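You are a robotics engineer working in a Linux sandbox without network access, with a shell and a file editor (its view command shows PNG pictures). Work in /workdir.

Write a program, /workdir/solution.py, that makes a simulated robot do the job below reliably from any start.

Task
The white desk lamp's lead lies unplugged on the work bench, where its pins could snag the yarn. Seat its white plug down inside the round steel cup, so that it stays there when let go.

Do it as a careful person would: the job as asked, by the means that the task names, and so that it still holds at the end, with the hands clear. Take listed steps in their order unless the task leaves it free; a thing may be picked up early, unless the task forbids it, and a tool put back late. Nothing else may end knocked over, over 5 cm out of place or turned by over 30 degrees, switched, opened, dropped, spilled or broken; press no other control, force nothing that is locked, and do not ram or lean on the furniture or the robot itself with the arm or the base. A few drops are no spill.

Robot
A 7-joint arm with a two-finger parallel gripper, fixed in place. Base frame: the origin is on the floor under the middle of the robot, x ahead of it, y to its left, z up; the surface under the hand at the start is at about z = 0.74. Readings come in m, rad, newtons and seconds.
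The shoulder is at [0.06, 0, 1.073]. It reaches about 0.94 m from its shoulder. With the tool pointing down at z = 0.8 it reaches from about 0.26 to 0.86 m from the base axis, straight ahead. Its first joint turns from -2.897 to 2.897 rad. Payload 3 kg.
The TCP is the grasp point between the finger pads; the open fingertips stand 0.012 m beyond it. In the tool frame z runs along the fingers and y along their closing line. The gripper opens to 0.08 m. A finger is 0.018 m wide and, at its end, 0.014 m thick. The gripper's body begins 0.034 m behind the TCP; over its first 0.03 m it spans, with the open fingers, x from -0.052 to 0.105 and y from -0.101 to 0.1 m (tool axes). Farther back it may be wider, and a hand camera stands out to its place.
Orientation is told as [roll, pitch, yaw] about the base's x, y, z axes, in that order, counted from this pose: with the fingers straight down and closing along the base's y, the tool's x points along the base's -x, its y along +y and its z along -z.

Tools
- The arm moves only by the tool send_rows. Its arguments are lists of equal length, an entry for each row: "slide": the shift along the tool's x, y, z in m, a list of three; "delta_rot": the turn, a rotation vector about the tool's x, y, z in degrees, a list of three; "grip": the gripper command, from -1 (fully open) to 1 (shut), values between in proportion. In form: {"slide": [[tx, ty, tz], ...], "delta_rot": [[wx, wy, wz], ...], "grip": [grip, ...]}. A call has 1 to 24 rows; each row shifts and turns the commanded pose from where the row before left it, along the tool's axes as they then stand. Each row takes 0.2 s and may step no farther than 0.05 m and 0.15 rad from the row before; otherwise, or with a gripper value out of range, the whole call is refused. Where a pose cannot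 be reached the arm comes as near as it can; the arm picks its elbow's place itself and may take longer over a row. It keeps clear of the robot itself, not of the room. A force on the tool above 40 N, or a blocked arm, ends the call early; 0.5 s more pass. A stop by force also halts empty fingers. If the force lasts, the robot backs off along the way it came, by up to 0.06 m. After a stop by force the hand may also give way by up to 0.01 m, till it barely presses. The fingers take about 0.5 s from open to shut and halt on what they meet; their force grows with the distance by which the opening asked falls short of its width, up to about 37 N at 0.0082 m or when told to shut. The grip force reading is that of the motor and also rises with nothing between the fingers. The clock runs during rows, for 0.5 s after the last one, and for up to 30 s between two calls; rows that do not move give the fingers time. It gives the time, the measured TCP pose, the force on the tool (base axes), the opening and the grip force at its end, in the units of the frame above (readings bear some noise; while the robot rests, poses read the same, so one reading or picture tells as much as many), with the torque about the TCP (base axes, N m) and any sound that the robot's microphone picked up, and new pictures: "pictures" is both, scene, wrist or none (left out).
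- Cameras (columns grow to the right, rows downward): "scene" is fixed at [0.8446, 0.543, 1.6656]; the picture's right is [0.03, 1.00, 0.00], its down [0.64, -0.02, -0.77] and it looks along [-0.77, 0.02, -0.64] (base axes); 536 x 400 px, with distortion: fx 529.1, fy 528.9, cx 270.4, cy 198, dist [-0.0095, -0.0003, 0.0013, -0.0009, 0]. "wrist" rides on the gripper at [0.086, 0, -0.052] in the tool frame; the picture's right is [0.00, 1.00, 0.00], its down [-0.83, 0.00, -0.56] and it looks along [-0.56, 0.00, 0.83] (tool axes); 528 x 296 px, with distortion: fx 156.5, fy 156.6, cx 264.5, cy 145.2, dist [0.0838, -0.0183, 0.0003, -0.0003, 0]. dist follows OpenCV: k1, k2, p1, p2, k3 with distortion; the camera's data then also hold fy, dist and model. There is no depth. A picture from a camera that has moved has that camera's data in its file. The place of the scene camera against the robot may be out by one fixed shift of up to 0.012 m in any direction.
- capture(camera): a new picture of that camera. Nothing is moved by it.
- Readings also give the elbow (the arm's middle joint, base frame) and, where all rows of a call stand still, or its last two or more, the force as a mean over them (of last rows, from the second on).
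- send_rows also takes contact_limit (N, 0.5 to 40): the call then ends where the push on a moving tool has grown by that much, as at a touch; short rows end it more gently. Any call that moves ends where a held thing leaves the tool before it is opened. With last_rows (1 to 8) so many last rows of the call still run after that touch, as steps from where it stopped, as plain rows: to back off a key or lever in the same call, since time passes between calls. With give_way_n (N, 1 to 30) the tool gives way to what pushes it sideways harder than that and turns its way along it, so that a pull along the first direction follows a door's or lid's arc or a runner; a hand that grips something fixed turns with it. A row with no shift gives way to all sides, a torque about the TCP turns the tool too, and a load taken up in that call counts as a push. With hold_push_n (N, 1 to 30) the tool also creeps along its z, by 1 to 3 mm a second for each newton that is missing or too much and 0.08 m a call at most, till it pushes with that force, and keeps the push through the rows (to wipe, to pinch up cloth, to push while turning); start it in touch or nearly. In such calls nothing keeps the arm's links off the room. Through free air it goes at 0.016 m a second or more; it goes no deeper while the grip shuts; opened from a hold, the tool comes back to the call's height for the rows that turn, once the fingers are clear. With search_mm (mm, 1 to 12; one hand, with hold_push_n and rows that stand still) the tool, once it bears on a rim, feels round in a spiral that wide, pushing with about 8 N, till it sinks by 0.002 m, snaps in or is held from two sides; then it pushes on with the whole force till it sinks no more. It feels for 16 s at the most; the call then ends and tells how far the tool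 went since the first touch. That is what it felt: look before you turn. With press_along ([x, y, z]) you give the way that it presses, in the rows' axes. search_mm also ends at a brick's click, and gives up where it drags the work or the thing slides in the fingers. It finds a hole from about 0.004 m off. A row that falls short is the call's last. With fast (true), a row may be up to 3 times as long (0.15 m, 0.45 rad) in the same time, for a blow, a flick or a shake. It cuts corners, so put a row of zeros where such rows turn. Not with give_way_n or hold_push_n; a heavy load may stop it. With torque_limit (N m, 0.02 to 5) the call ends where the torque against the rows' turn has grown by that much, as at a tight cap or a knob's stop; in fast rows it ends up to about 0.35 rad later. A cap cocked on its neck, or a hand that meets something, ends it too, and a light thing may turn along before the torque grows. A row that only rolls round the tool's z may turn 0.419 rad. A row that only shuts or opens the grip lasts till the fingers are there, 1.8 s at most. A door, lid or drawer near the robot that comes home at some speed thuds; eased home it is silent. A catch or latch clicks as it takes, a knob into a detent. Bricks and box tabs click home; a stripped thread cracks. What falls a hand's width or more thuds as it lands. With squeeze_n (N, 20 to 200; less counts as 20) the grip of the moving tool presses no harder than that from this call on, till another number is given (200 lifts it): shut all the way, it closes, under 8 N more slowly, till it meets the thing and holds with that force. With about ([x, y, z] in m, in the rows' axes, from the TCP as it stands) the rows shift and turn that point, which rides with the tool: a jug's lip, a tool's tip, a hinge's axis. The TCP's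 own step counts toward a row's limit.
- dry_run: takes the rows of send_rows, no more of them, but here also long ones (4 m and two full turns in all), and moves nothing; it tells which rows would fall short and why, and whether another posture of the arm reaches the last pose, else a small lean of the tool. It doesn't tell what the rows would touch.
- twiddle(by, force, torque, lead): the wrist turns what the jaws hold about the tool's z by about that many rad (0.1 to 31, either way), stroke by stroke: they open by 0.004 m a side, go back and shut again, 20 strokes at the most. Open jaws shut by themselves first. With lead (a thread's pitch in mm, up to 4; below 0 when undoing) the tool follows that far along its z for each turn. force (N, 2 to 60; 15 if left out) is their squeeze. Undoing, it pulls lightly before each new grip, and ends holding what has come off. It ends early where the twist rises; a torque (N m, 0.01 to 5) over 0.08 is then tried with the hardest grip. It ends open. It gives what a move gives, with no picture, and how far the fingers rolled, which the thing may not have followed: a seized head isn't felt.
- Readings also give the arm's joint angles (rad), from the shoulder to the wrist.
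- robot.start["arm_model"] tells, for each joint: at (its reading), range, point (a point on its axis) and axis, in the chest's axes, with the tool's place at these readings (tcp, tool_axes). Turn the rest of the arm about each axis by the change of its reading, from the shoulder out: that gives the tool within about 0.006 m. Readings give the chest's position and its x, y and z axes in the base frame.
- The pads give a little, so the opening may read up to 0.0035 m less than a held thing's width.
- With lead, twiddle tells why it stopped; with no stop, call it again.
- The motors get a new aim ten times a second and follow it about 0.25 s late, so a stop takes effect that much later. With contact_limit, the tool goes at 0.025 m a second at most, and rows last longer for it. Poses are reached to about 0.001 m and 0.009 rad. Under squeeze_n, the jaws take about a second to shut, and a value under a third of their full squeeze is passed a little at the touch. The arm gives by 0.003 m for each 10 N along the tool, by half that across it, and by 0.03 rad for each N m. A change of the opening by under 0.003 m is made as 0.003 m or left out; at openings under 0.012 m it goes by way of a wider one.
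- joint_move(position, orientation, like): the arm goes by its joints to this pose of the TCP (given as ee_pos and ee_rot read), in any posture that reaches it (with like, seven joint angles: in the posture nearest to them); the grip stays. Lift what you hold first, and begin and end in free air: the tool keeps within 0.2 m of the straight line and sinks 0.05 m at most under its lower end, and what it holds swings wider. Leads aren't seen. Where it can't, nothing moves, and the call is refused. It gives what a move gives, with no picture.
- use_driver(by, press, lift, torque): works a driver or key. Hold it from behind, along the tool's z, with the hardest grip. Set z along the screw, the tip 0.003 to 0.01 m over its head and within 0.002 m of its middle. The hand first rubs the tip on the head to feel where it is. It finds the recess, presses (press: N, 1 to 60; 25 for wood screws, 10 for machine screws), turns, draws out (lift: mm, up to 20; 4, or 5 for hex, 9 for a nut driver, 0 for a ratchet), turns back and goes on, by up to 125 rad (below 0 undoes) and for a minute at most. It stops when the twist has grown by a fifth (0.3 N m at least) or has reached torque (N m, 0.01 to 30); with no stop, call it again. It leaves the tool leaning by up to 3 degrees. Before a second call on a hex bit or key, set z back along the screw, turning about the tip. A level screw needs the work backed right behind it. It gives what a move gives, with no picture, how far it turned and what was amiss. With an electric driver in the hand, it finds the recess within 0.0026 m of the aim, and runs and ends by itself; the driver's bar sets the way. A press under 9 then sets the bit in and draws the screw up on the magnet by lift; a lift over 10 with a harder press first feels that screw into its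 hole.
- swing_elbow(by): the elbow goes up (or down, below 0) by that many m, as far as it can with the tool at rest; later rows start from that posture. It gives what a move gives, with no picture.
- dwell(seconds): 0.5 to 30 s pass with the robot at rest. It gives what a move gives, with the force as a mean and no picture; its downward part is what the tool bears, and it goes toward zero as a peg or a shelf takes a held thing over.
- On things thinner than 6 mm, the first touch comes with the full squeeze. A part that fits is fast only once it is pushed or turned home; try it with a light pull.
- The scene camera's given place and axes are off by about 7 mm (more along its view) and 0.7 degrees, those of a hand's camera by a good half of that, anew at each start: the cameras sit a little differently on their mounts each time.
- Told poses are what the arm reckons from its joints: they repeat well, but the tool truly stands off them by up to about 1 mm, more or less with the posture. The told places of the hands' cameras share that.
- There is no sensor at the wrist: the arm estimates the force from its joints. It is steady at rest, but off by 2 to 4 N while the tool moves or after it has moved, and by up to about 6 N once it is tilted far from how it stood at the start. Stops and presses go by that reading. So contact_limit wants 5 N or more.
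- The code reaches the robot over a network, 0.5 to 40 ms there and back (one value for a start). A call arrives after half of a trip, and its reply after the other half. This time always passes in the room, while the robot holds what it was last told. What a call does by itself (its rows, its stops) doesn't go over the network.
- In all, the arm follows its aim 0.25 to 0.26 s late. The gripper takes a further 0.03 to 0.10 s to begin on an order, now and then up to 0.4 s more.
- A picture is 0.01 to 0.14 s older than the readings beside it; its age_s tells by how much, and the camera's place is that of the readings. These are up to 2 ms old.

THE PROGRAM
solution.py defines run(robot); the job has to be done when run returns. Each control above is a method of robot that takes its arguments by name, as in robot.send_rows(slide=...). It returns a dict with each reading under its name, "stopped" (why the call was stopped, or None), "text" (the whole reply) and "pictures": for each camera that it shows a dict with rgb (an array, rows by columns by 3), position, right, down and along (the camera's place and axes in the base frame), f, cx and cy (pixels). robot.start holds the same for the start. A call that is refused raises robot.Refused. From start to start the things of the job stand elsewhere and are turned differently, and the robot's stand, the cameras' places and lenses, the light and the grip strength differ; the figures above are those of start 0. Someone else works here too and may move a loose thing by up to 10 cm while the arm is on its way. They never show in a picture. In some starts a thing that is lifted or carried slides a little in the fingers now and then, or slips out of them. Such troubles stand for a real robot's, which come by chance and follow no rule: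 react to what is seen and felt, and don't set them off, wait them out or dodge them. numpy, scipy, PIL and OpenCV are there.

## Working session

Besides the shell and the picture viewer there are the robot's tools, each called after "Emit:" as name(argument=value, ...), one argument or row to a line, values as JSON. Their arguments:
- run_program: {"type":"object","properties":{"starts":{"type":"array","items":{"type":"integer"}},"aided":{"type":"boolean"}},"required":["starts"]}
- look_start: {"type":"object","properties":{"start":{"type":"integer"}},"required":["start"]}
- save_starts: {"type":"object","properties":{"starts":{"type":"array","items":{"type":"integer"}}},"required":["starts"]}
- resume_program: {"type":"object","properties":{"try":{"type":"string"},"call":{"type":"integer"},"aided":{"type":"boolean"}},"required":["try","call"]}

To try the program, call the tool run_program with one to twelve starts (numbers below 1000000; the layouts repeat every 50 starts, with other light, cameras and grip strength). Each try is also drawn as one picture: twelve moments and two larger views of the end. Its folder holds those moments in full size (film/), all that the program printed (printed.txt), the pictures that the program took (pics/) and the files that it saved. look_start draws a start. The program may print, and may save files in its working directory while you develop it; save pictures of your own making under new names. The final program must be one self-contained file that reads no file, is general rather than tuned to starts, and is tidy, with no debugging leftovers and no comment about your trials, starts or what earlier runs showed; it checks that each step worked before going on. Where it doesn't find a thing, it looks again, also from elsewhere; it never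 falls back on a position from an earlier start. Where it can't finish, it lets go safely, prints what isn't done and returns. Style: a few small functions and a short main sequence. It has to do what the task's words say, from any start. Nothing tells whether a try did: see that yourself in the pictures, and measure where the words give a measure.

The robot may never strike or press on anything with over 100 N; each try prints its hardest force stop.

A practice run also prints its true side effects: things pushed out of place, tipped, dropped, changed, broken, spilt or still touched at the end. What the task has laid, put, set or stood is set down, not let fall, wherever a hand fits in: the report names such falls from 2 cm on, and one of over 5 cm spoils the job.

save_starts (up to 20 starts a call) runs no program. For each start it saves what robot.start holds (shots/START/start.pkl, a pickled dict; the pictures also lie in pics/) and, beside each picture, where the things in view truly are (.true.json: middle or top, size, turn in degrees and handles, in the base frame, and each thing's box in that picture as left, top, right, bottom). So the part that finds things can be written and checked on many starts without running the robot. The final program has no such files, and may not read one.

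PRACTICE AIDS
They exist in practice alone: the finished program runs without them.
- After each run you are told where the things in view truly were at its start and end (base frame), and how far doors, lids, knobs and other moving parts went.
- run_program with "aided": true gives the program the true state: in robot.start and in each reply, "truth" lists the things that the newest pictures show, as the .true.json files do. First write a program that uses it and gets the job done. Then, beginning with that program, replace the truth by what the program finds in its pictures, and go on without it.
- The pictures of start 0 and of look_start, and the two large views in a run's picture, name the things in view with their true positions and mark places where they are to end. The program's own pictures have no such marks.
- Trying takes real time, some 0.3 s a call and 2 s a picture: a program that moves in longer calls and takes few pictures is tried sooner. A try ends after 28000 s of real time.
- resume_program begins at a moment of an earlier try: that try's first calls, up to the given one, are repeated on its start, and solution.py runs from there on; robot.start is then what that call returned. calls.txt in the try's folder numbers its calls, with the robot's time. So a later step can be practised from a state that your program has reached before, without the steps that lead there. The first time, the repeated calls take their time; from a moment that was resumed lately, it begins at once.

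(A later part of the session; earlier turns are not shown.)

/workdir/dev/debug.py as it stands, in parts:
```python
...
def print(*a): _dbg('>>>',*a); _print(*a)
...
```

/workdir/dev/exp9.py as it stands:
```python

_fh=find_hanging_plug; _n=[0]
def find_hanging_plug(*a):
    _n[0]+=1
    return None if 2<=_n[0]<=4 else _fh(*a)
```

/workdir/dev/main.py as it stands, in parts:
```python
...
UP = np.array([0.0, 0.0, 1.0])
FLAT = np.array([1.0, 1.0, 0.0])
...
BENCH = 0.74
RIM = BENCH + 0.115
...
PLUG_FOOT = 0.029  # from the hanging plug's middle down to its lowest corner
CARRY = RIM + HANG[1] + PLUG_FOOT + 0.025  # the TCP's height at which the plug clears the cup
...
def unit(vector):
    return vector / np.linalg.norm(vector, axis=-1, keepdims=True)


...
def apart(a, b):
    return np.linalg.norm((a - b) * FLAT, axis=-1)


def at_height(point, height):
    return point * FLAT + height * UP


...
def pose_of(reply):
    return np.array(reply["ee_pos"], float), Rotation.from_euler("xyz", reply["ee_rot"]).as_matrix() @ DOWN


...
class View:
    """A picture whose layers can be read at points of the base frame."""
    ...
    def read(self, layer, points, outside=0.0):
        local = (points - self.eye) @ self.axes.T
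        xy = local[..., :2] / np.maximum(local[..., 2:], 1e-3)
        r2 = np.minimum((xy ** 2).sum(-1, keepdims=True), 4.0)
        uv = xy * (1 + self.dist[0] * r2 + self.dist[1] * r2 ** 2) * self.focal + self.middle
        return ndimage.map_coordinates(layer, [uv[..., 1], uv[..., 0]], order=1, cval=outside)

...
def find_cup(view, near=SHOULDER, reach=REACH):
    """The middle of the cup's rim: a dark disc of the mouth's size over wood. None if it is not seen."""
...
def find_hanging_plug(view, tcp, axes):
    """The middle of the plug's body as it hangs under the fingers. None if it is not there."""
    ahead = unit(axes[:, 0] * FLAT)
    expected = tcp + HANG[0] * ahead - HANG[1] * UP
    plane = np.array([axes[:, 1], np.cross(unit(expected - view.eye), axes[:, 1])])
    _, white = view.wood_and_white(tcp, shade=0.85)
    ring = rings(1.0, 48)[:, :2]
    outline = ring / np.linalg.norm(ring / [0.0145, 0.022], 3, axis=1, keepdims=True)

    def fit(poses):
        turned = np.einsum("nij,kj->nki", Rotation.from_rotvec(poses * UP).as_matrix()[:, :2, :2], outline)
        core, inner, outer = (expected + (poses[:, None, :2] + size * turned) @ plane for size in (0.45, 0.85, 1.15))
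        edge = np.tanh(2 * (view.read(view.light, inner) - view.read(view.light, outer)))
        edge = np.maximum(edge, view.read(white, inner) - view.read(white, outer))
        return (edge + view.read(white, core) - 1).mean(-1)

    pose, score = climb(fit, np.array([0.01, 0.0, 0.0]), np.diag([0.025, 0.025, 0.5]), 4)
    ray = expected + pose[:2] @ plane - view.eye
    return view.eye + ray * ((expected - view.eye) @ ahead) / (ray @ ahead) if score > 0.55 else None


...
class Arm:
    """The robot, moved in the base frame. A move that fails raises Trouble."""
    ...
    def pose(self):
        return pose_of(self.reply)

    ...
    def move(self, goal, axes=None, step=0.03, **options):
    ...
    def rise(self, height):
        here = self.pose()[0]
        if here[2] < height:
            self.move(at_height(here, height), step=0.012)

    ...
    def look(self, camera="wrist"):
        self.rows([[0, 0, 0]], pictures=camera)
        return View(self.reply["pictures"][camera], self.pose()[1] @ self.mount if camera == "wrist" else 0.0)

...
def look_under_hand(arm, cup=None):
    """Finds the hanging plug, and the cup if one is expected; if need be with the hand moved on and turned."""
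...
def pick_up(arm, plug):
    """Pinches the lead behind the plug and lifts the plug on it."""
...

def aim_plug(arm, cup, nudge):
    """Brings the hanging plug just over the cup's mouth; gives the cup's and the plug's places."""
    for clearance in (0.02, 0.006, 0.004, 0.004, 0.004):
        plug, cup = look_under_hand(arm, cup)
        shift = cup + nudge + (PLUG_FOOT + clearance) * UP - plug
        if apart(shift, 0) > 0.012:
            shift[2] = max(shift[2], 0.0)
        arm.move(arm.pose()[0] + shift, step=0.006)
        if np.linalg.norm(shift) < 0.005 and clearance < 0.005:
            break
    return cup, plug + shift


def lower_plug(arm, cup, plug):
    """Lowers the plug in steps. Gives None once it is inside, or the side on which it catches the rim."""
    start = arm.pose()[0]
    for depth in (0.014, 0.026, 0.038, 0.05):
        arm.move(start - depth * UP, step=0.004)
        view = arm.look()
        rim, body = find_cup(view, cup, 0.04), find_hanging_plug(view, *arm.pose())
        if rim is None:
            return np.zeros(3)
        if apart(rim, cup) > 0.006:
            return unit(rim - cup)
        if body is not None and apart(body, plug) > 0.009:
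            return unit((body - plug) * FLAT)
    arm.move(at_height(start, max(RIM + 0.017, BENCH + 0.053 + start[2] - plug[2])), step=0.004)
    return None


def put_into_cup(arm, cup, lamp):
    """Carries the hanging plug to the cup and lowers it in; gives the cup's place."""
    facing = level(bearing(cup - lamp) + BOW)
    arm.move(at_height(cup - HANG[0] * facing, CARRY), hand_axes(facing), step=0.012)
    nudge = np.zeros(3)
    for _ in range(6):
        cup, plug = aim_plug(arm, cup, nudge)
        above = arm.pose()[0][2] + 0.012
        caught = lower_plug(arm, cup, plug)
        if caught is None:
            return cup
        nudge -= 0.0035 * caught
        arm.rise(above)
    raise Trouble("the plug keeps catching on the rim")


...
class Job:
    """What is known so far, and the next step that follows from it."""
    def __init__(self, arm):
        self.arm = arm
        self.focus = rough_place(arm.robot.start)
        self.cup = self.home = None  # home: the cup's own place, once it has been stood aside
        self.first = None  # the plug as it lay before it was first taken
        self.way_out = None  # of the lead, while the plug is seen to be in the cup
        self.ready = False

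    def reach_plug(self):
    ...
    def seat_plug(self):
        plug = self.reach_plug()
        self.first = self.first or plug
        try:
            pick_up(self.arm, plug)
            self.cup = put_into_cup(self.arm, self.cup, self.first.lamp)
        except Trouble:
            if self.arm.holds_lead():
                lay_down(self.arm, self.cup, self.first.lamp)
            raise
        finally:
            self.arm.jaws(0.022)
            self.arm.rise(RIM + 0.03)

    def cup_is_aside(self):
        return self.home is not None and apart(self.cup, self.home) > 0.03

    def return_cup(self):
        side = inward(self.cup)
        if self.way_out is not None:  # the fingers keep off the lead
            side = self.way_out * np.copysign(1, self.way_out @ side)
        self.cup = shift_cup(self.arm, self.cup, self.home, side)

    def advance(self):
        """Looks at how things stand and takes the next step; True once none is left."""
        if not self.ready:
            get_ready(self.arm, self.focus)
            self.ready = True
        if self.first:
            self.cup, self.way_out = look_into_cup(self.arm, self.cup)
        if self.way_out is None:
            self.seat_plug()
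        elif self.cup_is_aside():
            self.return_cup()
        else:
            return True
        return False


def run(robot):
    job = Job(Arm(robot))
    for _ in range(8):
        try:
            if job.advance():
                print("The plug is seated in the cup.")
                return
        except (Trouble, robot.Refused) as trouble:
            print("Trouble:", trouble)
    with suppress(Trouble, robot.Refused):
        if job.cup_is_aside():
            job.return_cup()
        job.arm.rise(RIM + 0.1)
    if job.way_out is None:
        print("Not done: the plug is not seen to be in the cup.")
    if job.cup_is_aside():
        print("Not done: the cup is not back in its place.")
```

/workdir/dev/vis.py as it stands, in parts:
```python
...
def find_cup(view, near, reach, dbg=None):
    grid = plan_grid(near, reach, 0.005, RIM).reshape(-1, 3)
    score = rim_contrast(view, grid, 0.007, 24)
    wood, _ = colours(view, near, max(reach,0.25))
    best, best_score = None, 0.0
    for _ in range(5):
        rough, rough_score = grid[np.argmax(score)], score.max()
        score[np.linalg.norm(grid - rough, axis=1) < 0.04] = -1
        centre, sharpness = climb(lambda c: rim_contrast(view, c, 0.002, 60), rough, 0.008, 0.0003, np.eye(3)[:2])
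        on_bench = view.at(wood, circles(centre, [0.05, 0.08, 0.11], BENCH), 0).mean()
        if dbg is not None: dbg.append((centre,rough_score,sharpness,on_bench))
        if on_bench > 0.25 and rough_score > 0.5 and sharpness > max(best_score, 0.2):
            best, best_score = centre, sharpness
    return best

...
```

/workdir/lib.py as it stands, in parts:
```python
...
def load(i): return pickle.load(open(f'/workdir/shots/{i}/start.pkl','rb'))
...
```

```bash
cd /workdir && for s in 6 57; do echo == $s; cut -c1-200 runs/037_start$s/dbg.txt | sed -n '10,34p'; done; echo == 27; cut -c1-200 runs/037_start27/dbg.txt | sed -n '18,110p'
```

```text
== 6
     find_cup None
    ! touch_down pick_up t 18.0 [0.6251, 0.4172, 0.7541] F [-1.9, -0.6, 2.1] w 0.0239 stopped in row 9: the force on the tool changed by as much as was aske 
#4 look_under_hand t=27.9 tcp [0.5568, 0.3653, 0.9753] plug [0.541, 0.377, 0.905] 78 cup [0.283 0.564 0.798] 0
     find_hanging_plug err mm [ 1.1  8.5 -1.1]
#5 look_under_hand t=35.4 tcp [0.2975, 0.5703, 0.9808] plug [0.284, 0.561, 0.909] 87 cup [0.283 0.564 0.798] 0
     find_cup err mm [-1.  -0.3]
#6 look_under_hand t=37.4 tcp [0.2756, 0.5583, 0.9804] plug [0.259, 0.558, 0.909] 84 cup [0.283 0.564 0.798] 0
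     find_cup None
#7 look_under_hand t=39.6 tcp [0.2532, 0.5452, 0.9815] plug [0.243, 0.532, 0.91] 87 cup [0.283 0.564 0.798] 0
     find_cup None
>>> Trouble: the plug is not seen under the fingers
#8 look_into_cup t=58.1 tcp [0.2995, 0.6009, 0.9408] plug [0.392, 0.665, 0.761] 45 cup [0.283 0.564 0.798] 0
     find_cup err mm [-0.9 -1.5]
     way out None
#9 look_into_cup t=60.8 tcp [0.3185, 0.5782, 0.9397] plug [0.392, 0.665, 0.761] 45 cup [0.283 0.564 0.798] 0
     find_cup err mm [-1.2 -0.1]
     way out None
#10 survey t=64.5 tcp [0.4007, 0.2833, 1.0805] plug [0.392, 0.665, 0.761] 45 cup [0.283 0.564 0.798] 0
     find_cup err mm [ 0.9 -1.7]
     find_plug None
#11 survey t=65.9 tcp [0.4007, 0.2833, 1.0805] plug [0.392, 0.665, 0.761] 45 cup [0.283 0.564 0.798] 0
     find_plug None
#12 survey t=68.9 tcp [0.3129, 0.2554, 1.0798] plug [0.392, 0.665, 0.761] 45 cup [0.283 0.564 0.798] 0
     find_plug None
#13 survey t=69.7 tcp [0.3129, 0.2554, 1.0798] plug [0.392, 0.665, 0.761] 45 cup [0.283 0.564 0.798] 0
== 57
     find_cup None
#4 look_under_hand t=27.8 tcp [0.1856, 0.7029, 0.9752] plug [0.163, 0.702, 0.905] 75 cup [0.067 0.629 0.798] 0
     find_hanging_plug err mm [-4.4  6.1 -0.3]
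#5 look_under_hand t=31.3 tcp [0.07, 0.6452, 0.982] plug [0.071, 0.628, 0.91] 87 cup [0.067 0.629 0.798] 0
     find_cup err mm [ 2.4 -0.3]
#6 look_under_hand t=33.2 tcp [0.0717, 0.6207, 0.9806] plug [0.065, 0.604, 0.909] 84 cup [0.067 0.629 0.798] 0
     find_cup None
#7 look_under_hand t=35.5 tcp [0.0737, 0.5948, 0.981] plug [0.08, 0.579, 0.909] 87 cup [0.067 0.629 0.798] 0
     find_cup None
>>> Trouble: the arm does not reach its goal
#8 look_into_cup t=53.1 tcp [0.0716, 0.6685, 0.9392] plug [0.022, 0.705, 0.761] 45 cup [0.067 0.629 0.798] 0
     find_cup err mm [ 2.3 -1. ]
     way out None
#9 look_into_cup t=55.8 tcp [0.098, 0.6563, 0.9401] plug [0.022, 0.705, 0.761] 45 cup [0.067 0.629 0.798] 0
     find_cup err mm [ 1.2 -0.8]
     way out None
#10 survey t=58.8 tcp [0.1168, 0.4554, 1.0798] plug [0.022, 0.705, 0.761] 45 cup [0.067 0.629 0.798] 0
     find_cup err mm [ 3.9 -0.8]
     find_plug None
#11 survey t=60.3 tcp [0.1168, 0.4555, 1.0798] plug [0.022, 0.705, 0.761] 45 cup [0.067 0.629 0.798] 0
     find_plug None
#12 survey t=62.9 tcp [0.2061, 0.3291, 1.0808] plug [0.022, 0.705, 0.761] 45 cup [0.067 0.629 0.798] 0
     find_plug None
#13 survey t=63.7 tcp [0.2061, 0.3291, 1.0808] plug [0.022, 0.705, 0.761] 45 cup [0.067 0.629 0.798] 0
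     find_plug None
== 27
     find_plug err mm [ 2.4 -2.8  5. ]
#8 look_at_plug t=35.1 tcp [0.0983, 0.6513, 0.955] plug [0.06, 0.784, 0.761] 15 cup [0.073 0.546 0.798] 0
     find_plug err mm [ 1.6 -1.4  5. ]
     find_cup None
    ! touch_down pick_up t 43.8 [0.0993, 0.7347, 0.7527] F [-0.2, -1.0, -0.8] w 0.0244 stopped in row 8: the force on the tool changed by as much as was aske 
#9 look_under_hand t=53.4 tcp [0.0944, 0.6492, 0.9745] plug [0.076, 0.644, 0.905] 79 cup [0.073 0.546 0.798] 0
     find_hanging_plug err mm [-5.3  6.  -3.5]
#10 look_under_hand t=56.7 tcp [0.0688, 0.5595, 0.9813] plug [0.075, 0.545, 0.911] 87 cup [0.073 0.546 0.798] 0
     find_cup err mm [ 0.6 -1.6]
#11 look_under_hand t=58.6 tcp [0.0774, 0.5357, 0.9809] plug [0.073, 0.52, 0.91] 83 cup [0.073 0.546 0.798] 0
     find_cup None
#12 look_under_hand t=61.1 tcp [0.084, 0.512, 0.9811] plug [0.094, 0.5, 0.91] 87 cup [0.073 0.546 0.798] 0
     find_cup err mm [ 1.  -1.5]
>>> Trouble: the plug is not seen under the fingers
#13 look_into_cup t=79.7 tcp [0.0757, 0.5835, 0.9407] plug [0.004, 0.662, 0.761] 45 cup [0.073 0.546 0.798] 0
     find_cup err mm [ 0.4 -1.9]
     way out None
#14 look_into_cup t=82.4 tcp [0.1016, 0.5712, 0.9402] plug [0.004, 0.662, 0.761] 45 cup [0.073 0.546 0.798] 0
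     find_cup err mm [-0.5 -2.1]
     way out None
#15 survey t=85.0 tcp [0.0619, 0.4602, 1.0794] plug [0.004, 0.662, 0.761] 45 cup [0.073 0.546 0.798] 0
     find_cup err mm [ 1.5 -2.6]
     find_plug None
#16 survey t=86.6 tcp [0.0619, 0.4602, 1.0794] plug [0.004, 0.662, 0.761] 45 cup [0.073 0.546 0.798] 0
     find_plug err mm [-10.   -7.2   5. ]
#17 look_at_cup t=90.1 tcp [0.0733, 0.5138, 0.9655] plug [0.004, 0.662, 0.761] 45 cup [0.073 0.546 0.798] 0
     find_cup err mm [ 0.8 -2.3]
#18 shift_cup t=91.9 tcp [0.0733, 0.5315, 0.8998] plug [0.004, 0.662, 0.761] 45 cup [0.073 0.546 0.798] 0
     find_cup err mm [ 0.8 -1.4]
    ! touch_down shift_cup t 105.8 [-0.096, 0.4544, 0.8408] F [1.1, -1.8, -1.9] w 0.0684 stopped in row 3: the force on the tool changed by as much as was aske 
#19 look_at_cup t=113.6 tcp [-0.0863, 0.4255, 0.9648] plug [0.004, 0.662, 0.761] 45 cup [-0.097  0.455  0.798] 0
     find_cup err mm [ 1.5 -1.5]
#20 survey t=116.3 tcp [0.0242, 0.358, 1.0802] plug [0.004, 0.662, 0.761] 45 cup [-0.097  0.455  0.798] 0
     find_cup err mm [ 2.2 -2.3]
     find_plug err mm [  4.1 -11.6   5. ]
#21 look_at_plug t=120.1 tcp [0.0676, 0.5716, 0.9551] plug [0.004, 0.662, 0.761] 45 cup [-0.097  0.455  0.798] 0
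     find_plug err mm [ 1.8 -8.   5. ]
     find_cup None
    ! touch_down pick_up t 128.5 [0.066, 0.6604, 0.7573] F [1.1, -1.9, 0.7] w 0.0241 stopped in row 9: the force on the tool changed by as much as was aske 
    ! touch_down pick_up t 130.8 [0.0665, 0.66, 0.7573] F [0.7, -2.0, 1.0] w 0.0141 stopped in row 5: the force on the tool changed by as much as was aske 
#22 look_under_hand t=139.0 tcp [0.0657, 0.5752, 0.9746] plug [0.051, 0.583, 0.9] 84 cup [-0.097  0.455  0.798] 0
     find_hanging_plug err mm [ -1.2 -24.8  22.8]
#23 look_under_hand t=143.7 tcp [-0.0952, 0.4685, 0.9811] plug [-0.098, 0.477, 0.906] 92 cup [-0.097  0.455  0.798] 0
     find_hanging_plug err mm [ -2.7 -25.1  24.9]
     find_cup err mm [ 0.9 -1.5]
#24 look_under_hand t=146.1 tcp [-0.0915, 0.4691, 0.9538] plug [-0.097, 0.478, 0.879] 90 cup [-0.097  0.455  0.798] 0
     find_hanging_plug err mm [ -2.5 -25.7  27.9]
     find_cup err mm [ 1.1 -1.1]
#25 look_under_hand t=148.1 tcp [-0.0881, 0.471, 0.9373] plug [-0.099, 0.482, 0.865] 88 cup [-0.099  0.462  0.8  ] 7
     find_hanging_plug err mm [ -0.9 -28.1  26.4]
     find_cup err mm [-1.4  7.6]
#26 look_under_hand t=150.1 tcp [-0.0887, 0.4863, 0.937] plug [-0.102, 0.495, 0.864] 85 cup [-0.102  0.468  0.803] 13
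     find_hanging_plug err mm [ -0.8 -26.   24.4]
     find_cup err mm [-4.1 17.1]
#27 look_under_hand t=152.1 tcp [-0.0915, 0.5022, 0.937] plug [-0.106, 0.507, 0.862] 82 cup [-0.104  0.474  0.804] 19
     find_hanging_plug err mm [ -1.1 -22.3  23.1]
     find_cup err mm [-6.7 24.3]
#28 lower_plug t=155.4 tcp [-0.0953, 0.5168, 0.9263] plug [-0.11, 0.531, 0.856] 89 cup [-0.107  0.486  0.805] 30
     find_cup None
     find_hanging_plug err mm [  2.7 -31.3  33.2]
#29 look_under_hand t=157.4 tcp [-0.0953, 0.5166, 0.9518] plug [-0.108, 0.518, 0.875] 82 cup [-0.103  0.471  0.803] 16
     find_hanging_plug err mm [ -2.2 -18.8  19.4]
     find_cup err mm [-4.1 16.5]
#30 look_under_hand t=159.4 tcp [-0.092, 0.5045, 0.961] plug [-0.102, 0.512, 0.886] 87 cup [-0.097  0.455  0.798] 0
     find_hanging_plug err mm [ -1.4 -24.6  26.9]
     find_cup err mm [ 0.3 -1. ]
#31 look_under_hand t=161.9 tcp [-0.0858, 0.4714, 0.9615] plug [-0.092, 0.48, 0.886] 90 cup [-0.097  0.455  0.798] 0
     find_hanging_plug err mm [ -2.4 -25.4  26.7]
     find_cup err mm [ 0.8 -0.9]
#32 look_under_hand t=164.3 tcp [-0.0876, 0.4707, 0.9376] plug [-0.098, 0.482, 0.865] 89 cup [-0.099  0.461  0.8  ] 6
     find_hanging_plug err mm [ -0.7 -28.4  26.5]
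     find_cup err mm [-1.3  7.2]
#33 look_under_hand t=166.3 tcp [-0.0892, 0.4854, 0.9371] plug [-0.102, 0.494, 0.864] 85 cup [-0.102  0.468  0.802] 12
     find_hanging_plug err mm [ -0.5 -25.9  24.8]
     find_cup err mm [-3.5 16.3]
#34 lower_plug t=169.6 tcp [-0.0921, 0.5016, 0.923] plug [-0.106, 0.509, 0.849] 84 cup [-0.106  0.481  0.805] 25
     find_cup None
     find_hanging_plug err mm [  3.2 -24.4  41.9]
#35 look_under_hand t=171.6 tcp [-0.0919, 0.5013, 0.9492] plug [-0.103, 0.504, 0.873] 84 cup [-0.101  0.467  0.802] 11
     find_hanging_plug err mm [ -2.1 -20.   20.3]
     find_cup err mm [-2.4 11.9]
#36 look_under_hand t=173.4 tcp [-0.0906, 0.4965, 0.9597] plug [-0.1, 0.505, 0.885] 87 cup [-0.097  0.455  0.798] 0
     find_hanging_plug err mm [ -1.2 -25.5  22.6]
     find_cup err mm [ 0.4 -1.4]
#37 look_under_hand t=175.8 tcp [-0.0852, 0.4708, 0.9604] plug [-0.092, 0.479, 0.885] 89 cup [-0.097  0.455  0.798] 0
     find_hanging_plug err mm [ -2.1 -25.1  25.4]
     find_cup err mm [ 1.2 -0.8]
#38 look_under_hand t=177.9 tcp [-0.0873, 0.4708, 0.9382] plug [-0.097, 0.481, 0.866] 88 cup [-0.099  0.461  0.8  ] 6
     find_hanging_plug err mm [ -1.6 -27.3  25. ]
     find_cup err mm [-1.   6.3]
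#39 look_under_hand t=179.9 tcp [-0.0885, 0.4846, 0.9376] plug [-0.099, 0.494, 0.864] 87 cup [-0.1    0.468  0.802] 12
     find_hanging_plug err mm [ -1.5 -26.5  26. ]
     find_cup err mm [-2.6 15.7]
```

View /workdir/runs/037_start27/film.png

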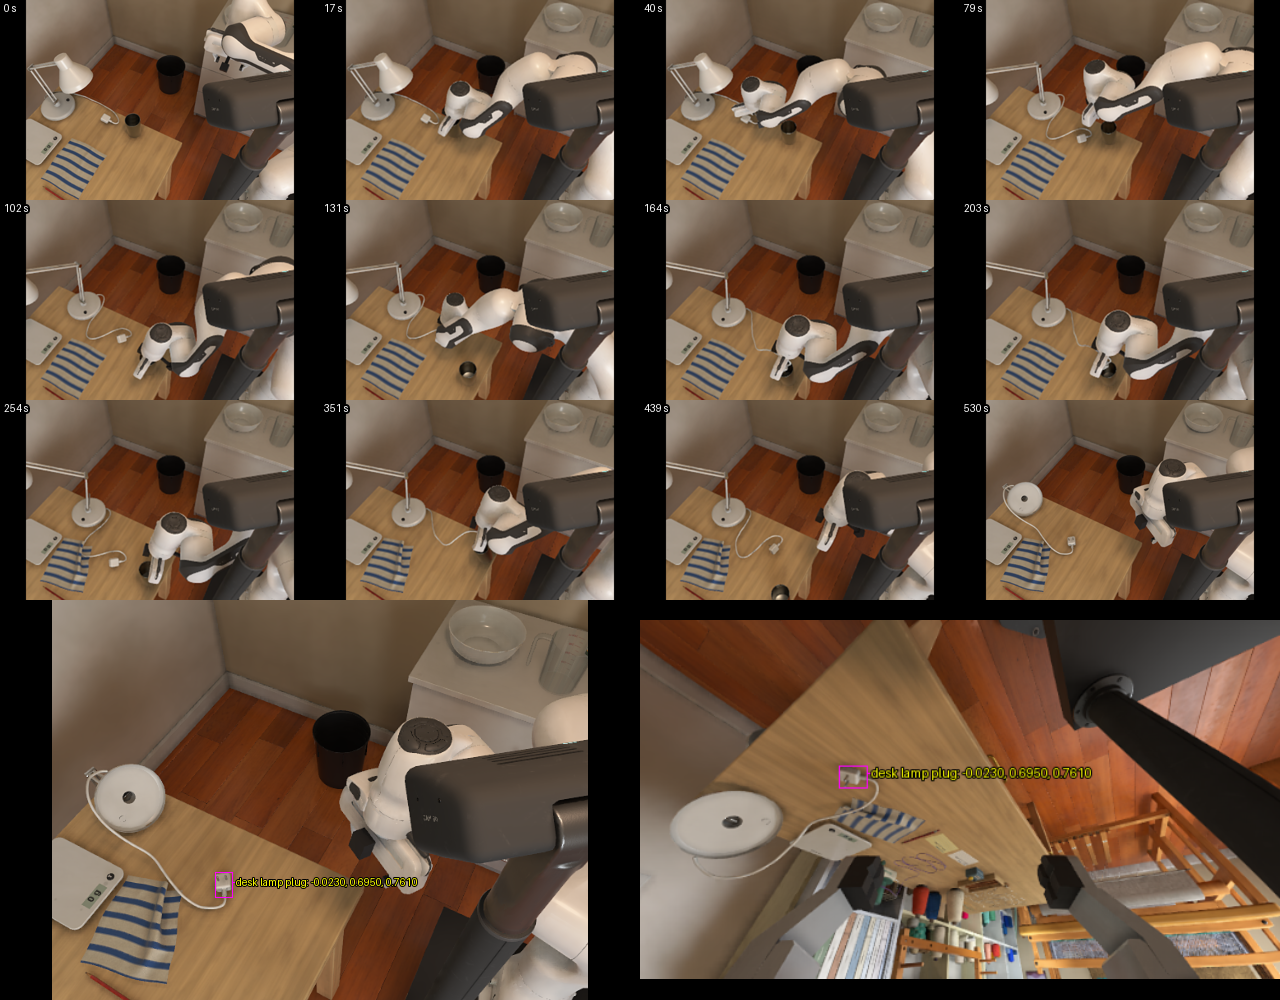

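```bash
cd /workdir && cat > tmp/hg5.py <<'E'
import sys,glob,pickle,os; sys.path[:0]=['/workdir/dev']
import numpy as np
from main import *
from multiprocessing import Pool
np.set_printoptions(precision=1,suppress=True,linewidth=200)
def one(f):
    out=[]; L=pickle.load(open(f,'rb')); picks=0; n=0
    for i,e in enumerate(L):
        if e['tag']=='look_at_plug': picks+=L[i-1]['tag']!='look_at_plug'; n=0
        t=e['truth'].get('desk lamp plug',{}).get('centre')
        if e['tag'] not in('aim_plug','look_under_hand') or t is None or t[2]<0.88: continue
        n+=1
        if n>3: continue
        tcp,ax=pose_of(e); B=np.column_stack([unit(ax[:,0]*FLAT),ax[:,1],UP])
        v=View(e['pictures']['wrist'],ax@e['mount']); p=find_hanging_plug(v,tcp,ax)
        out.append((f[14:-8],i,picks,(t-tcp)@B,None if p is None else (p-tcp)@B,(v.eye-tcp)@B))
    return out
if __name__=='__main__':
    fs=sorted(glob.glob('/workdir/runs/02[13568]*/log.pkl')+glob.glob('/workdir/runs/03[03457-9]*/log.pkl'))
    R=sum(Pool(2).map(one,fs),[]); pickle.dump(R,open('/workdir/tmp/hg5.pkl','wb'))
E
time python3 tmp/hg5.py; python3 - <<'E'
import pickle,numpy as np
np.set_printoptions(precision=1,suppress=True,linewidth=200)
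R=pickle.load(open('/workdir/tmp/hg5.pkl','rb'))
print('none',[r[:3] for r in R if r[4] is None])
N=[r for r in R if r[2]==1 and r[4] is not None]
T,P,E=(np.array([r[k] for r in N])*1000 for k in (3,4,5))
pc=lambda a: np.percentile(a,[0,5,50,95,100])
print(len(N),'true ahead',pc(T[:,0]),'lat',pc(T[:,1]),'z',pc(T[:,2]),'dist',pc(np.linalg.norm(T,axis=1)))
print('est lat',pc(P[:,1]),'z',pc(P[:,2]))
def on(P,E,n,c=np.array([16,0,-73.])):
    ray=P-E; return E+ray*(((c-E)@n)/(ray@n))[:,None]
for name,n in (('plane',[1,0,0]),('foot',[.6,0,.8]),('level',[0,0,1]),('sphere',[-.21,0,.98])):
    Q=on(P,E,np.array(n,float)); print(name,'ahead err',pc((Q-T)[:,0]),'lat',pc((Q-T)[:,1]),'z err',pc((Q-T)[:,2]))
for r in R:
    if r[2]>1 and r[4] is not None: print(r[:3],r[3]*1000,r[4]*1000,'level',on(r[4][None]*1000,r[5][None]*1000,np.array([0,0,1.]))[0])
E
```

```text
none [('035_start27', 11, 1), ('035_start3', 6, 1), ('035_start57', 6, 1)]
216 true ahead [12.1 15.1 16.6 17.8 18.6] lat [-3.3 -1.4  5.4 11.9 14.8] z [-79.2 -73.9 -71.4 -70.  -69.5] dist [71.6 72.1 73.6 75.7 80.3]
est lat [ 2.9  6.8 13.8 20.9 23.2] z [-97.8 -77.9 -73.2 -70.7 -68.3]
plane ahead err [-2.6 -1.8 -0.6  0.9  3.9] lat [ 5.4  7.3  8.7 10.  10.9] z err [-26.9  -6.   -1.7   0.7   3.4]
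foot ahead err [-2.8 -2.  -0.3  2.3  9.1] lat [ 5.4  7.2  8.7 10.1 11. ] z err [-10.1  -3.4  -1.7   0.2   5.2]
level ahead err [-3.5 -2.6 -0.4  2.8 14.1] lat [ 5.3  7.1  8.6 10.2 11.1] z err [-3.5 -3.  -1.6  0.9  6.2]
sphere ahead err [-4.4 -2.9 -0.4  3.1 16.6] lat [ 5.2  7.   8.6 10.3 11.1] z err [-3.7 -3.2 -1.5  1.4  6.7]
('037_start27', 22, 2) [ -8.7  14.  -74.6] [ 16.   16.8 -51.8] level [ -3.4  20.9 -73. ]
('037_start27', 23, 2) [ -8.7   2.3 -75.1] [ 16.    7.2 -50.2] level [ -4.8   9.  -73. ]
('037_start27', 30, 2) [ -8.4   9.6 -75. ] [ 16.   13.1 -48.1] level [ -7.3  16.9 -73. ]
('037_start27', 67, 3) [ -8.3  19.7 -68.9] [ 16.   21.3 -45.1] level [-11.2  28.7 -73. ]
('037_start27', 68, 3) [-10.4   9.2 -71.6] [ 16.   13.3 -48.4] level [ -7.1  17.2 -73. ]
('037_start27', 69, 3) [-10.   11.4 -70.5] [ 16.   15.4 -49.6] level [ -5.8  19.6 -73. ]
('037_start3', 20, 2) [  1.1   9.7 -76.2] [ 16.   15.6 -60.5] level [  5.5  18.  -73. ]
('037_start3', 21, 2) [  0.4  -1.  -77.6] [ 16.    8.6 -62.4] level [  7.3   9.7 -73. ]
('037_start3', 22, 2) [  0.1   2.1 -77.3] [ 16.    9.7 -62.9] level [  7.8  10.9 -73. ]
real	0m16.636s
user	0m26.198s
sys	0m6.276s
```

```bash
cd /workdir && python3 - <<'E'
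p='dev/main.py'; s=open(p).read()
def rep(a,b):
    global s
    assert s.count(a)==1,(s.count(a),a)
    s=s.replace(a,b)
rep('''    return view.eye + ray * ((expected - view.eye) @ ahead) / (ray @ ahead) if score > 0.55 else None
''','''    depth = max((expected - view.eye) @ way / (ray @ way) for way in (ahead, UP))  # it hangs no higher or nearer
    return view.eye + depth * ray if score > 0.55 else None
''')
open(p,'w').write(s)
E
cat > tmp/hg6.py <<'E'
import sys,glob,pickle,os; sys.path[:0]=['/workdir/dev']
import numpy as np
import main as M, main_v3 as O
from main import *
from multiprocessing import Pool
np.set_printoptions(precision=1,suppress=True,linewidth=200)
def one(f):
    out=[]; L=pickle.load(open(f,'rb'))
    for i,e in enumerate(L):
        if e['tag']=='lower_plug' and L[i-1]['tag']!='lower_plug':
            row=[]
            for F in (O,M):
                a=L[i-1]; tcp,ax=pose_of(a); p=F.find_hanging_plug(View(a['pictures']['wrist'],ax@a['mount']),tcp,ax)
                if p is None: row.append([]); continue
                d=[]; j=i
                while j<len(L) and L[j]['tag']=='lower_plug':
                    t,x=pose_of(L[j]); q=F.find_hanging_plug(View(L[j]['pictures']['wrist'],x@L[j]['mount']),t,x)
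                    d.append(np.nan if q is None else 1000*apart(q-t,p-tcp)); j+=1
                row.append(np.array(d))
            out.append((f[14:-8],i,*row))
    return out
if __name__=='__main__':
    fs=sorted(glob.glob('/workdir/runs/02[356]*/log.pkl')+glob.glob('/workdir/runs/03[347]*/log.pkl'))
    for r in sum(Pool(2).map(one,fs),[]): print(*r)
    R=pickle.load(open('/workdir/tmp/hg5.pkl','rb'))
    print([(r[0],r[1],r[4]*1000) for r in R if r[4] is not None and r[4][2]<-0.081])
E
python3 tmp/hg6.py
```

```text
023_start0 12 [0.8 1.  0.1 0.1] [0.8 1.  0.1 2.1]
023_start14 11 [0.1 0.5 0.2 0.2] [0.1 0.5 3.3 4.4]
023_start15 11 [0.7 0.1 0.2 0.1] [0.7 1.5 0.2 5.1]
023_start27 12 [0.3 0.3 0.4 0.6] [1.5 0.9 4.8 6.2]
023_start29 11 [0.6 0.1 0.5 0.1] [0.6 0.3 3.1 3.9]
023_start7 7 [0.8 3.8] [0.8 5.5]
023_start7 12 [1.3 1.9 3.7 1.9] [1.3 1.9 3.7 7.5]
025_start16 7 [1.2 1.5 1.7 1.4] [1.4 2.3 4.1 7.1]
025_start19 7 [0.8 1.2 0.6 0.1] [1.4 2.3 1.1 4.1]
025_start2 12 [0.1 0.  0.5 0.4] [0.8 1.7 1.5 6.8]
025_start20 7 [0.1 0.1 0.5 0.6] [0.3 1.9 1.  6.9]
025_start21 7 [0.3 0.7 0.7 0.5] [0.3 0.7 0.7 4.3]
025_start23 7 [0.6 0.6 0.1 0.5] [0.6 0.6 0.2 3.5]
025_start24 8 [0.3 0.7 0.1 0.1] [0.5 0.7 2.8 3.8]
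025_start25 8 [0.9 0.7 1.7 0.9] [0.9 0.7 1.7 0.9]
025_start57 7 [1.2 1.2 0.5 1.1] [1.4 1.7 0.6 5. ]
026_start100 13 [0.6 0.2 0.3 0.8] [0.6 0.3 1.7 3. ]
026_start13 8 [0.7 0.1 0.4 0.4] [0.8 1.5 0.4 5.1]
026_start18 8 [0.5 0.  0.7 1.4] [0.7 0.2 0.7 4.9]
026_start22 8 [0.4 0.5 1.5 0.9] [0.4 0.5 1.9 3.6]
026_start26 7 [0.2 0.5 1.2 0.6] [0.4 0.6 1.6 5.4]
026_start28 7 [0.5 0.7 0.4 0.6] [0.9 0.9 4.  5.1]
026_start4 7 [0.7 0.9 0.8 0.5] [0.9 1.  2.1 6. ]
026_start5 12 [0.8 1.4 0.1 0.1] [1.1 1.7 2.2 4.4]
026_start51 11 [0.2 0.7 0.  1. ] [0.2 1.  0.  5.3]
026_start55 12 [0.9 0.8 0.5 1.4] [0.9 1.5 0.9 6.9]
033_start105 13 [0.9 1.9 2.  2.4] [0.9 1.9 2.2 4.6]
033_start29 13 [0.4 1.3 2.3 2.1] [0.4 1.3 2.3 2.6]
033_start51 12 [1.1 1.5 2.4 2.3] [1.1 1.5 5.6 7. ]
033_start55 13 [0.1 1.  1.5 1.2] [1.6 1.5 4.1 6.7]
033_start65 11 [3.  4.1 3.9 3.9] [3.  4.1 4.  6. ]
034_start0 12 [1.6 2.6 2.2 3.2] [1.7 2.6 2.7 5.3]
034_start100 12 [1.3 1.1 0.9 1.4] [1.3 1.6 1.5 6.8]
034_start27 12 [1.3 1.2 1.5 2.2] [1.3 1.5 2.1 8.8]
034_start3 8 [0.5 1.5 1.8 1.9] [0.5 1.5 1.8 6.1]
034_start52 12 [1.9 2.4 2.1 2. ] [1.9 2.6 3.8 6.4]
034_start57 8 [1.4 2.3 1.9 2.5] [1.4 2.3 1.9 6.6]
034_start58 11 [1.4 1.9 1.9 1.9] [1.4 2.1 1.9 5.7]
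034_start6 8 [1.8 2.8 2.5 3. ] [1.8 2.9 3.  8.7]
034_start64 12 [0.6 1.4 2.  2. ] [0.6 1.4 2.4 7.3]
034_start9 7 [1.6 2.  2.  2.1] [1.6 2.  2.2 5.1]
037_start27 28 [3.6] [20.1]
037_start27 34 [2.6] [24.8]
037_start27 40 [2.3] [14.]
037_start27 46 [2.3] [23.6]
037_start27 52 [1.6] [9.4]
037_start27 58 [2.2] [23.4]
037_start27 73 [nan] [nan]
037_start27 79 [nan] [nan]
037_start27 85 [nan] [nan]
037_start27 91 [nan] [nan]
037_start27 97 [5.9] [15.2]
037_start27 103 [nan] [nan]
037_start3 24 [4.8] [9.2]
037_start3 28 [1.7] [7.8]
037_start3 32 [2.  2.7 nan nan] [5.8 2.9 nan nan]
[('034_start6', 4, array([ 16. ,   6.8, -81.8])), ('035_start6', 4, array([ 16. ,   5.4, -84.5])), ('035_start6', 5, array([ 16. ,  18.2, -97.8])), ('037_start6', 5, array([ 16. ,   6.3, -81.7]))]
```

```bash
cd /workdir && python3 - <<'E'
p='dev/main.py'; s=open(p).read()
def rep(a,b):
    global s
    assert s.count(a)==1,(s.count(a),a)
    s=s.replace(a,b)
def cut(a,b,new):
    global s
    i=s.index(a); j=s.index(b,i) if b else len(s); s=s[:i]+new+s[j:]
cut('def aim_plug(','def put_into_cup(','''def aim_plug(arm, cup, nudge):
    """Brings the hanging plug just over the cup's mouth; gives the cup's and the plug's places."""
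    for clearance in (0.02, 0.006, 0.004, 0.004, 0.004):
        plug, cup = look_under_hand(arm, cup)
        tcp = arm.pose()[0]
        shift = cup + nudge + (PLUG_FOOT + clearance) * UP - plug
        if apart(shift, 0) > 0.012:
            shift[2] = max(shift[2], CARRY - tcp[2])
        arm.move(tcp + shift, step=0.006)
        if np.linalg.norm(shift) < 0.005 and clearance < 0.005:
            break
    return cup, plug + shift


def lower_plug(arm, cup, plug):
    """Lowers the plug in steps. Gives None once it is inside, or the side on which it catches the rim."""
    start, axes = arm.pose()
    for depth in (0.014, 0.026, 0.038, 0.05):
        arm.move(start - depth * UP, step=0.004)
        view = arm.look()
        rim, body = find_cup(view, cup, 0.04), find_hanging_plug(view, *arm.pose())
        if rim is None:
            return np.zeros(3)
        if apart(rim, cup) > 0.006:
            return unit(rim - cup)
        sideways = 0.0 if body is None else (body - plug) @ axes[:, 1]
        if abs(sideways) > 0.009:
            return np.sign(sideways) * axes[:, 1]
    arm.move(at_height(start, max(RIM + 0.017, BENCH + 0.053 + start[2] - plug[2])), step=0.004)
    return None


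''')
rep("    for _ in range(6):\n        cup, plug = aim_plug","    for _ in range(5):\n        cup, plug = aim_plug")
rep("        self.ready = False\n","        self.ready, self.carries = False, 0\n")
rep('''            pick_up(self.arm, plug)
''','''            pick_up(self.arm, plug)
            self.carries += 1
''')
rep('''        if self.way_out is None:
            self.seat_plug()''','''        if self.way_out is None and self.carries < 2:  # more would drag the lamp ever farther
            self.seat_plug()''')
cut('def run(robot):',None,'''def run(robot):
    job = Job(Arm(robot))
    for _ in range(7):
        try:
            if job.advance():
                break
        except (Trouble, robot.Refused) as trouble:
            print("Trouble:", trouble)
    with suppress(Trouble, robot.Refused):
        if job.cup_is_aside():
            job.return_cup()
        job.arm.rise(RIM + 0.08)
    print("Not done: the plug is not seen to be in the cup." if job.way_out is None else "The plug is in the cup.")
    if job.cup_is_aside():
        print("Not done: the cup is not back in its place.")
''')
open(p,'w').write(s)
E
awk 'length>120' dev/main.py; cat dev/main.py dev/debug.py dev/exp9.py > solution.py
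```

```text
(no output)
```

Emit:
run_program(
  starts=[27,4,9,51],
  aided=true,
)

```text
start 27: the program ran to its end; ended at 251 s after 164 calls; force stops 0; side effects: none; picture: runs/038_start27/film.png
truly, at the start (base frame, m): desk lamp plug middle [0.06, 0.784, 0.761], turned 2.0 degrees
truly, at the end (base frame, m): desk lamp plug middle [0.065, 0.62, 0.793], turned 156.0 degrees; steel cup middle [0.064, 0.613, 0.798], turned -15.0 degrees; desk lamp cord middle [0.01, 0.699, 0.78]; desk lamp middle [-0.014, 0.96, 0.968], turned -139.0 degrees; desk lamp switch middle [-0.002, 0.875, 0.762], slid to -0.0 (shut 0.0, open 0.002); woven sample middle [-0.198, 0.777, 0.741], its own corners [[-0.306, 0.671, 0.742], [-0.09, 0.678, 0.741], [-0.093, 0.876, 0.741], [-0.31, 0.871, 0.741]], 100% lying open; yarn scale tare button middle [-0.135, 0.934, 0.759], slid to -0.0 (shut 0.0, open 0.002)
truly, parts that move: yarn scale tare button slides from 0 (shut) to 2 (open) mm: -0 at the start, -0 to -0 on the way, -0 at the end; desk lamp switch slides from 0 (shut) to 2 (open) mm: -0 at the start, -0 to -0 on the way, -0 at the end; tool drawer slides from 0 (shut) to 300 (open) mm: 0 at the start, 0 to 0 on the way, 0 at the end
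Trouble: the plug is not seen under the fingers
Trouble: the fingers did not get down beside the lead
Trouble: the fingers did not get down beside the lead
The plug is in the cup.

start 4: the program ran to its end; ended at 140 s after 91 calls; force stops 0; side effects: none; picture: runs/038_start4/film.png
truly, at the start (base frame, m): desk lamp plug middle [0.11, 0.784, 0.761], turned 2.0 degrees; steel cup middle [0.074, 0.552, 0.798], turned -1.0 degrees
truly, at the end (base frame, m): desk lamp plug middle [0.08, 0.547, 0.799], turned 124.0 degrees; steel cup middle [0.074, 0.542, 0.798], turned -1.0 degrees; desk lamp cord middle [0.046, 0.665, 0.778]; desk lamp switch middle [0.05, 0.878, 0.762], slid to -0.0 (shut 0.0, open 0.002); desk lamp middle [0.044, 0.964, 0.968], turned -143.0 degrees; woven sample middle [-0.148, 0.778, 0.741], its own corners [[-0.256, 0.671, 0.742], [-0.054, 0.705, 0.743], [-0.043, 0.876, 0.741], [-0.26, 0.871, 0.741]], 100% lying open; yarn scale tare button middle [-0.085, 0.934, 0.759], slid to -0.0 (shut 0.0, open 0.002)
truly, parts that move: yarn scale tare button slides from 0 (shut) to 2 (open) mm: -0 at the start, -0 to -0 on the way, -0 at the end; desk lamp switch slides from 0 (shut) to 2 (open) mm: -0 at the start, -0 to -0 on the way, -0 at the end; tool drawer slides from 0 (shut) to 300 (open) mm: 0 at the start, 0 to 0 on the way, 0 at the end
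Trouble: the plug is not seen under the fingers
Trouble: the lead is not in the jaws
The plug is in the cup.

start 9: the program ran to its end; ended at 187 s after 124 calls; force stops 0; side effects: none; picture: runs/038_start9/film.png
truly, at the start (base frame, m): desk lamp plug middle [0.597, 0.513, 0.761], turned -43.0 degrees; steel cup middle [0.269, 0.45, 0.798], turned 105.0 degrees
truly, at the end (base frame, m): desk lamp plug middle [0.273, 0.45, 0.786], turned 76.0 degrees; steel cup middle [0.265, 0.45, 0.798], turned 107.0 degrees; desk lamp cord middle [0.423, 0.513, 0.787]; pencil middle [0.293, 0.767, 0.744], turned 43.0 degrees; tool drawer middle [0.215, 0.614, 0.626], slid to 0.0 (shut 0.0, open 0.3); woven sample middle [0.446, 0.725, 0.744], its own corners [[0.328, 0.646, 0.742], [0.48, 0.628, 0.741], [0.566, 0.758, 0.743], [0.369, 0.84, 0.741]], 84% lying open; old warp slip middle [0.205, 0.806, 0.74], its own corners [[0.135, 0.83, 0.74], [0.216, 0.733, 0.74], [0.275, 0.782, 0.74], [0.193, 0.879, 0.74]], 100% lying open; desk lamp switch middle [0.619, 0.622, 0.762], slid to -0.0 (shut 0.0, open 0.002); desk lamp middle [0.675, 0.687, 0.968], turned 172.0 degrees; yarn scale tare button middle [0.565, 0.756, 0.759], slid to -0.0 (shut 0.0, open 0.002)
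truly, parts that move: yarn scale tare button slides from 0 (shut) to 2 (open) mm: -0 at the start, -0 to -0 on the way, -0 at the end; desk lamp switch slides from 0 (shut) to 2 (open) mm: -0 at the start, -0 to -0 on the way, -0 at the end; tool drawer slides from 0 (shut) to 300 (open) mm: 0 at the start, 0 to 0 on the way, 0 at the end; ball winder crank turns from 0 (shut) to 360 (open) degrees: -0 at the start, -0 to -0 on the way, -0 at the end
Trouble: the plug is not seen under the fingers
The plug is in the cup.

start 51: the program ran to its end; ended at 220 s after 147 calls; force stops 0; side effects: none; picture: runs/038_start51/film.png
truly, at the start (base frame, m): desk lamp plug middle [0.06, 0.834, 0.761], turned 2.0 degrees; steel cup top [-0.007, 0.749, 0.744], turned -178.0 degrees
truly, at the end (base frame, m): desk lamp plug middle [-0.001, 0.749, 0.789], turned 124.0 degrees; steel cup top [-0.006, 0.744, 0.744], turned -178.0 degrees; steel cup middle [-0.006, 0.744, 0.798], turned -178.0 degrees; desk lamp cord middle [0.013, 0.84, 0.782]; desk lamp middle [-0.014, 1.014, 0.968], turned -119.0 degrees; desk lamp switch middle [0.026, 0.938, 0.762], slid to -0.0 (shut 0.0, open 0.002); woven sample middle [-0.198, 0.827, 0.741], its own corners [[-0.306, 0.721, 0.742], [-0.089, 0.726, 0.741], [-0.093, 0.926, 0.741], [-0.31, 0.921, 0.741]], 100% lying open; yarn scale tare button middle [-0.135, 0.984, 0.759], slid to -0.0 (shut 0.0, open 0.002); pencil middle [-0.335, 0.8, 0.744], turned 88.0 degrees; yarn scale middle [-0.19, 1.07, 0.749], turned 0.0 degrees
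truly, parts that move: yarn scale tare button slides from 0 (shut) to 2 (open) mm: -0 at the start, -0 to -0 on the way, -0 at the end; desk lamp switch slides from 0 (shut) to 2 (open) mm: -0 at the start, -0 to -0 on the way, -0 at the end; tool drawer slides from 0 (shut) to 300 (open) mm: 0 at the start, 0 to 0 on the way, 0 at the end
Trouble: the arm does not reach its goal
Trouble: the fingers did not get down beside the lead
The plug is in the cup.
```

```bash
cd /workdir && grep -v '^     ' runs/038_start51/dbg.txt | cut -c1-210 | sed -n '9,40p'; sed -n '40,56p' runs/038_start51/calls.txt
```

```text
    ! touch_down pick_up t 46.1 [0.095, 0.7872, 0.7541] F [1.6, -2.2, 1.0] w 0.0244 stopped in row 9: the force on the tool changed by as much as was aske 
#8 look_under_hand t=56.1 tcp [0.0906, 0.7024, 0.9763] plug [0.075, 0.696, 0.905] 81 cup [-0.016  0.626  0.798] 0
#9 look_under_hand t=59.7 tcp [-0.0166, 0.6398, 0.9805] plug [-0.011, 0.624, 0.909] 88 cup [-0.016  0.626  0.798] 0
#10 look_under_hand t=61.5 tcp [-0.0134, 0.615, 0.9808] plug [-0.017, 0.599, 0.909] 85 cup [-0.016  0.626  0.798] 0
#11 look_under_hand t=63.8 tcp [-0.0108, 0.5899, 0.9816] plug [-0.002, 0.577, 0.91] 88 cup [-0.016  0.626  0.798] 0
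>>> Trouble: the arm does not reach its goal
#12 look_into_cup t=81.7 tcp [-0.0212, 0.6634, 0.9401] plug [-0.071, 0.709, 0.761] 45 cup [-0.016  0.626  0.798] 0
#13 look_into_cup t=84.3 tcp [0.0093, 0.6577, 0.9401] plug [-0.071, 0.709, 0.761] 45 cup [-0.016  0.626  0.798] 0
#14 survey t=87.4 tcp [0.0592, 0.4594, 1.079] plug [-0.071, 0.709, 0.761] 45 cup [-0.016  0.626  0.798] 0
#15 survey t=88.8 tcp [0.0592, 0.4594, 1.0789] plug [-0.071, 0.709, 0.761] 45 cup [-0.016  0.626  0.798] 0
#16 look_at_cup t=92.5 tcp [-0.0114, 0.5943, 0.9658] plug [-0.071, 0.709, 0.761] 45 cup [-0.016  0.626  0.798] 0
#17 shift_cup t=94.3 tcp [-0.0144, 0.613, 0.8999] plug [-0.071, 0.709, 0.761] 45 cup [-0.016  0.626  0.798] 0
#18 look_at_cup t=112.1 tcp [0.0167, 0.484, 0.9651] plug [-0.071, 0.709, 0.761] 45 cup [0.015 0.514 0.798] 0
#19 survey t=114.3 tcp [-0.0177, 0.422, 1.0803] plug [-0.071, 0.709, 0.761] 45 cup [0.015 0.514 0.798] 0
#20 look_at_plug t=117.7 tcp [-0.0099, 0.5966, 0.9548] plug [-0.071, 0.709, 0.761] 45 cup [0.015 0.514 0.798] 0
    ! touch_down pick_up t 125.4 [-0.0173, 0.685, 0.7587] F [1.0, -0.2, 1.1] w 0.0241 stopped in row 6: the force on the tool changed by as much as was aske 
    ! touch_down pick_up t 128.0 [-0.0177, 0.6847, 0.7585] F [1.6, -0.8, 2.0] w 0.014 stopped in row 6: the force on the tool changed by as much as was aske 
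>>> Trouble: the fingers did not get down beside the lead
#21 look_into_cup t=135.1 tcp [0.013, 0.5529, 0.941] plug [-0.077, 0.708, 0.761] 45 cup [0.015 0.514 0.798] 0
#22 look_into_cup t=137.8 tcp [0.0411, 0.5435, 0.9399] plug [-0.077, 0.708, 0.761] 45 cup [0.015 0.514 0.798] 0
#23 survey t=140.6 tcp [-0.0206, 0.41, 1.0793] plug [-0.077, 0.708, 0.761] 45 cup [0.015 0.514 0.798] 0
#24 survey t=142.1 tcp [-0.0206, 0.41, 1.0793] plug [-0.077, 0.708, 0.761] 45 cup [0.015 0.514 0.798] 0
#25 look_at_plug t=145.8 tcp [-0.0777, 0.7233, 0.9567] plug [-0.077, 0.708, 0.761] 45 cup [0.015 0.514 0.798] 0
#26 look_at_plug t=148.1 tcp [-0.0084, 0.6088, 0.9546] plug [-0.077, 0.708, 0.761] 45 cup [0.015 0.514 0.798] 0
    ! touch_down pick_up t 156.7 [-0.0225, 0.6849, 0.7554] F [2.7, -1.6, 0.4] w 0.0249 stopped in row 9: the force on the tool changed by as much as was aske 
    ! touch_down pick_up t 159.0 [-0.0229, 0.6839, 0.754] F [3.0, -1.8, 0.5] w 0.014 stopped in row 4: the force on the tool changed by as much as was aske 
#27 look_under_hand t=167.1 tcp [-0.0123, 0.6006, 0.9746] plug [-0.019, 0.607, 0.9] 84 cup [0.015 0.514 0.798] 0
#28 look_under_hand t=169.8 tcp [0.0111, 0.5291, 0.9813] plug [0.009, 0.534, 0.906] 90 cup [0.015 0.514 0.798] 0
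#29 look_under_hand t=172.0 tcp [0.026, 0.5156, 0.9806] plug [0.024, 0.52, 0.905] 90 cup [0.015 0.514 0.798] 0
#30 look_under_hand t=174.1 tcp [0.0235, 0.5157, 0.962] plug [0.02, 0.52, 0.887] 89 cup [0.015 0.514 0.798] 0
#31 lower_plug t=177.0 tcp [0.0251, 0.5165, 0.9461] plug [0.02, 0.52, 0.871] 88 cup [0.015 0.514 0.798] 0
#32 lower_plug t=178.9 tcp [0.0249, 0.516, 0.9354] plug [0.019, 0.519, 0.86] 87 cup [0.015 0.514 0.798] 0
40 61.5 s send_rows
41 63.0 s send_rows
42 63.8 s send_rows
43 67.1 s send_rows
44 70.0 s send_rows
45 74.5 s send_rows
46 75.4 s send_rows
47 77.9 s send_rows
48 79.2 s send_rows
49 81.0 s send_rows
50 81.7 s send_rows
51 83.6 s send_rows
52 84.3 s send_rows
53 86.7 s send_rows
54 87.4 s send_rows
55 88.8 s send_rows
56 89.9 s send_rows
```

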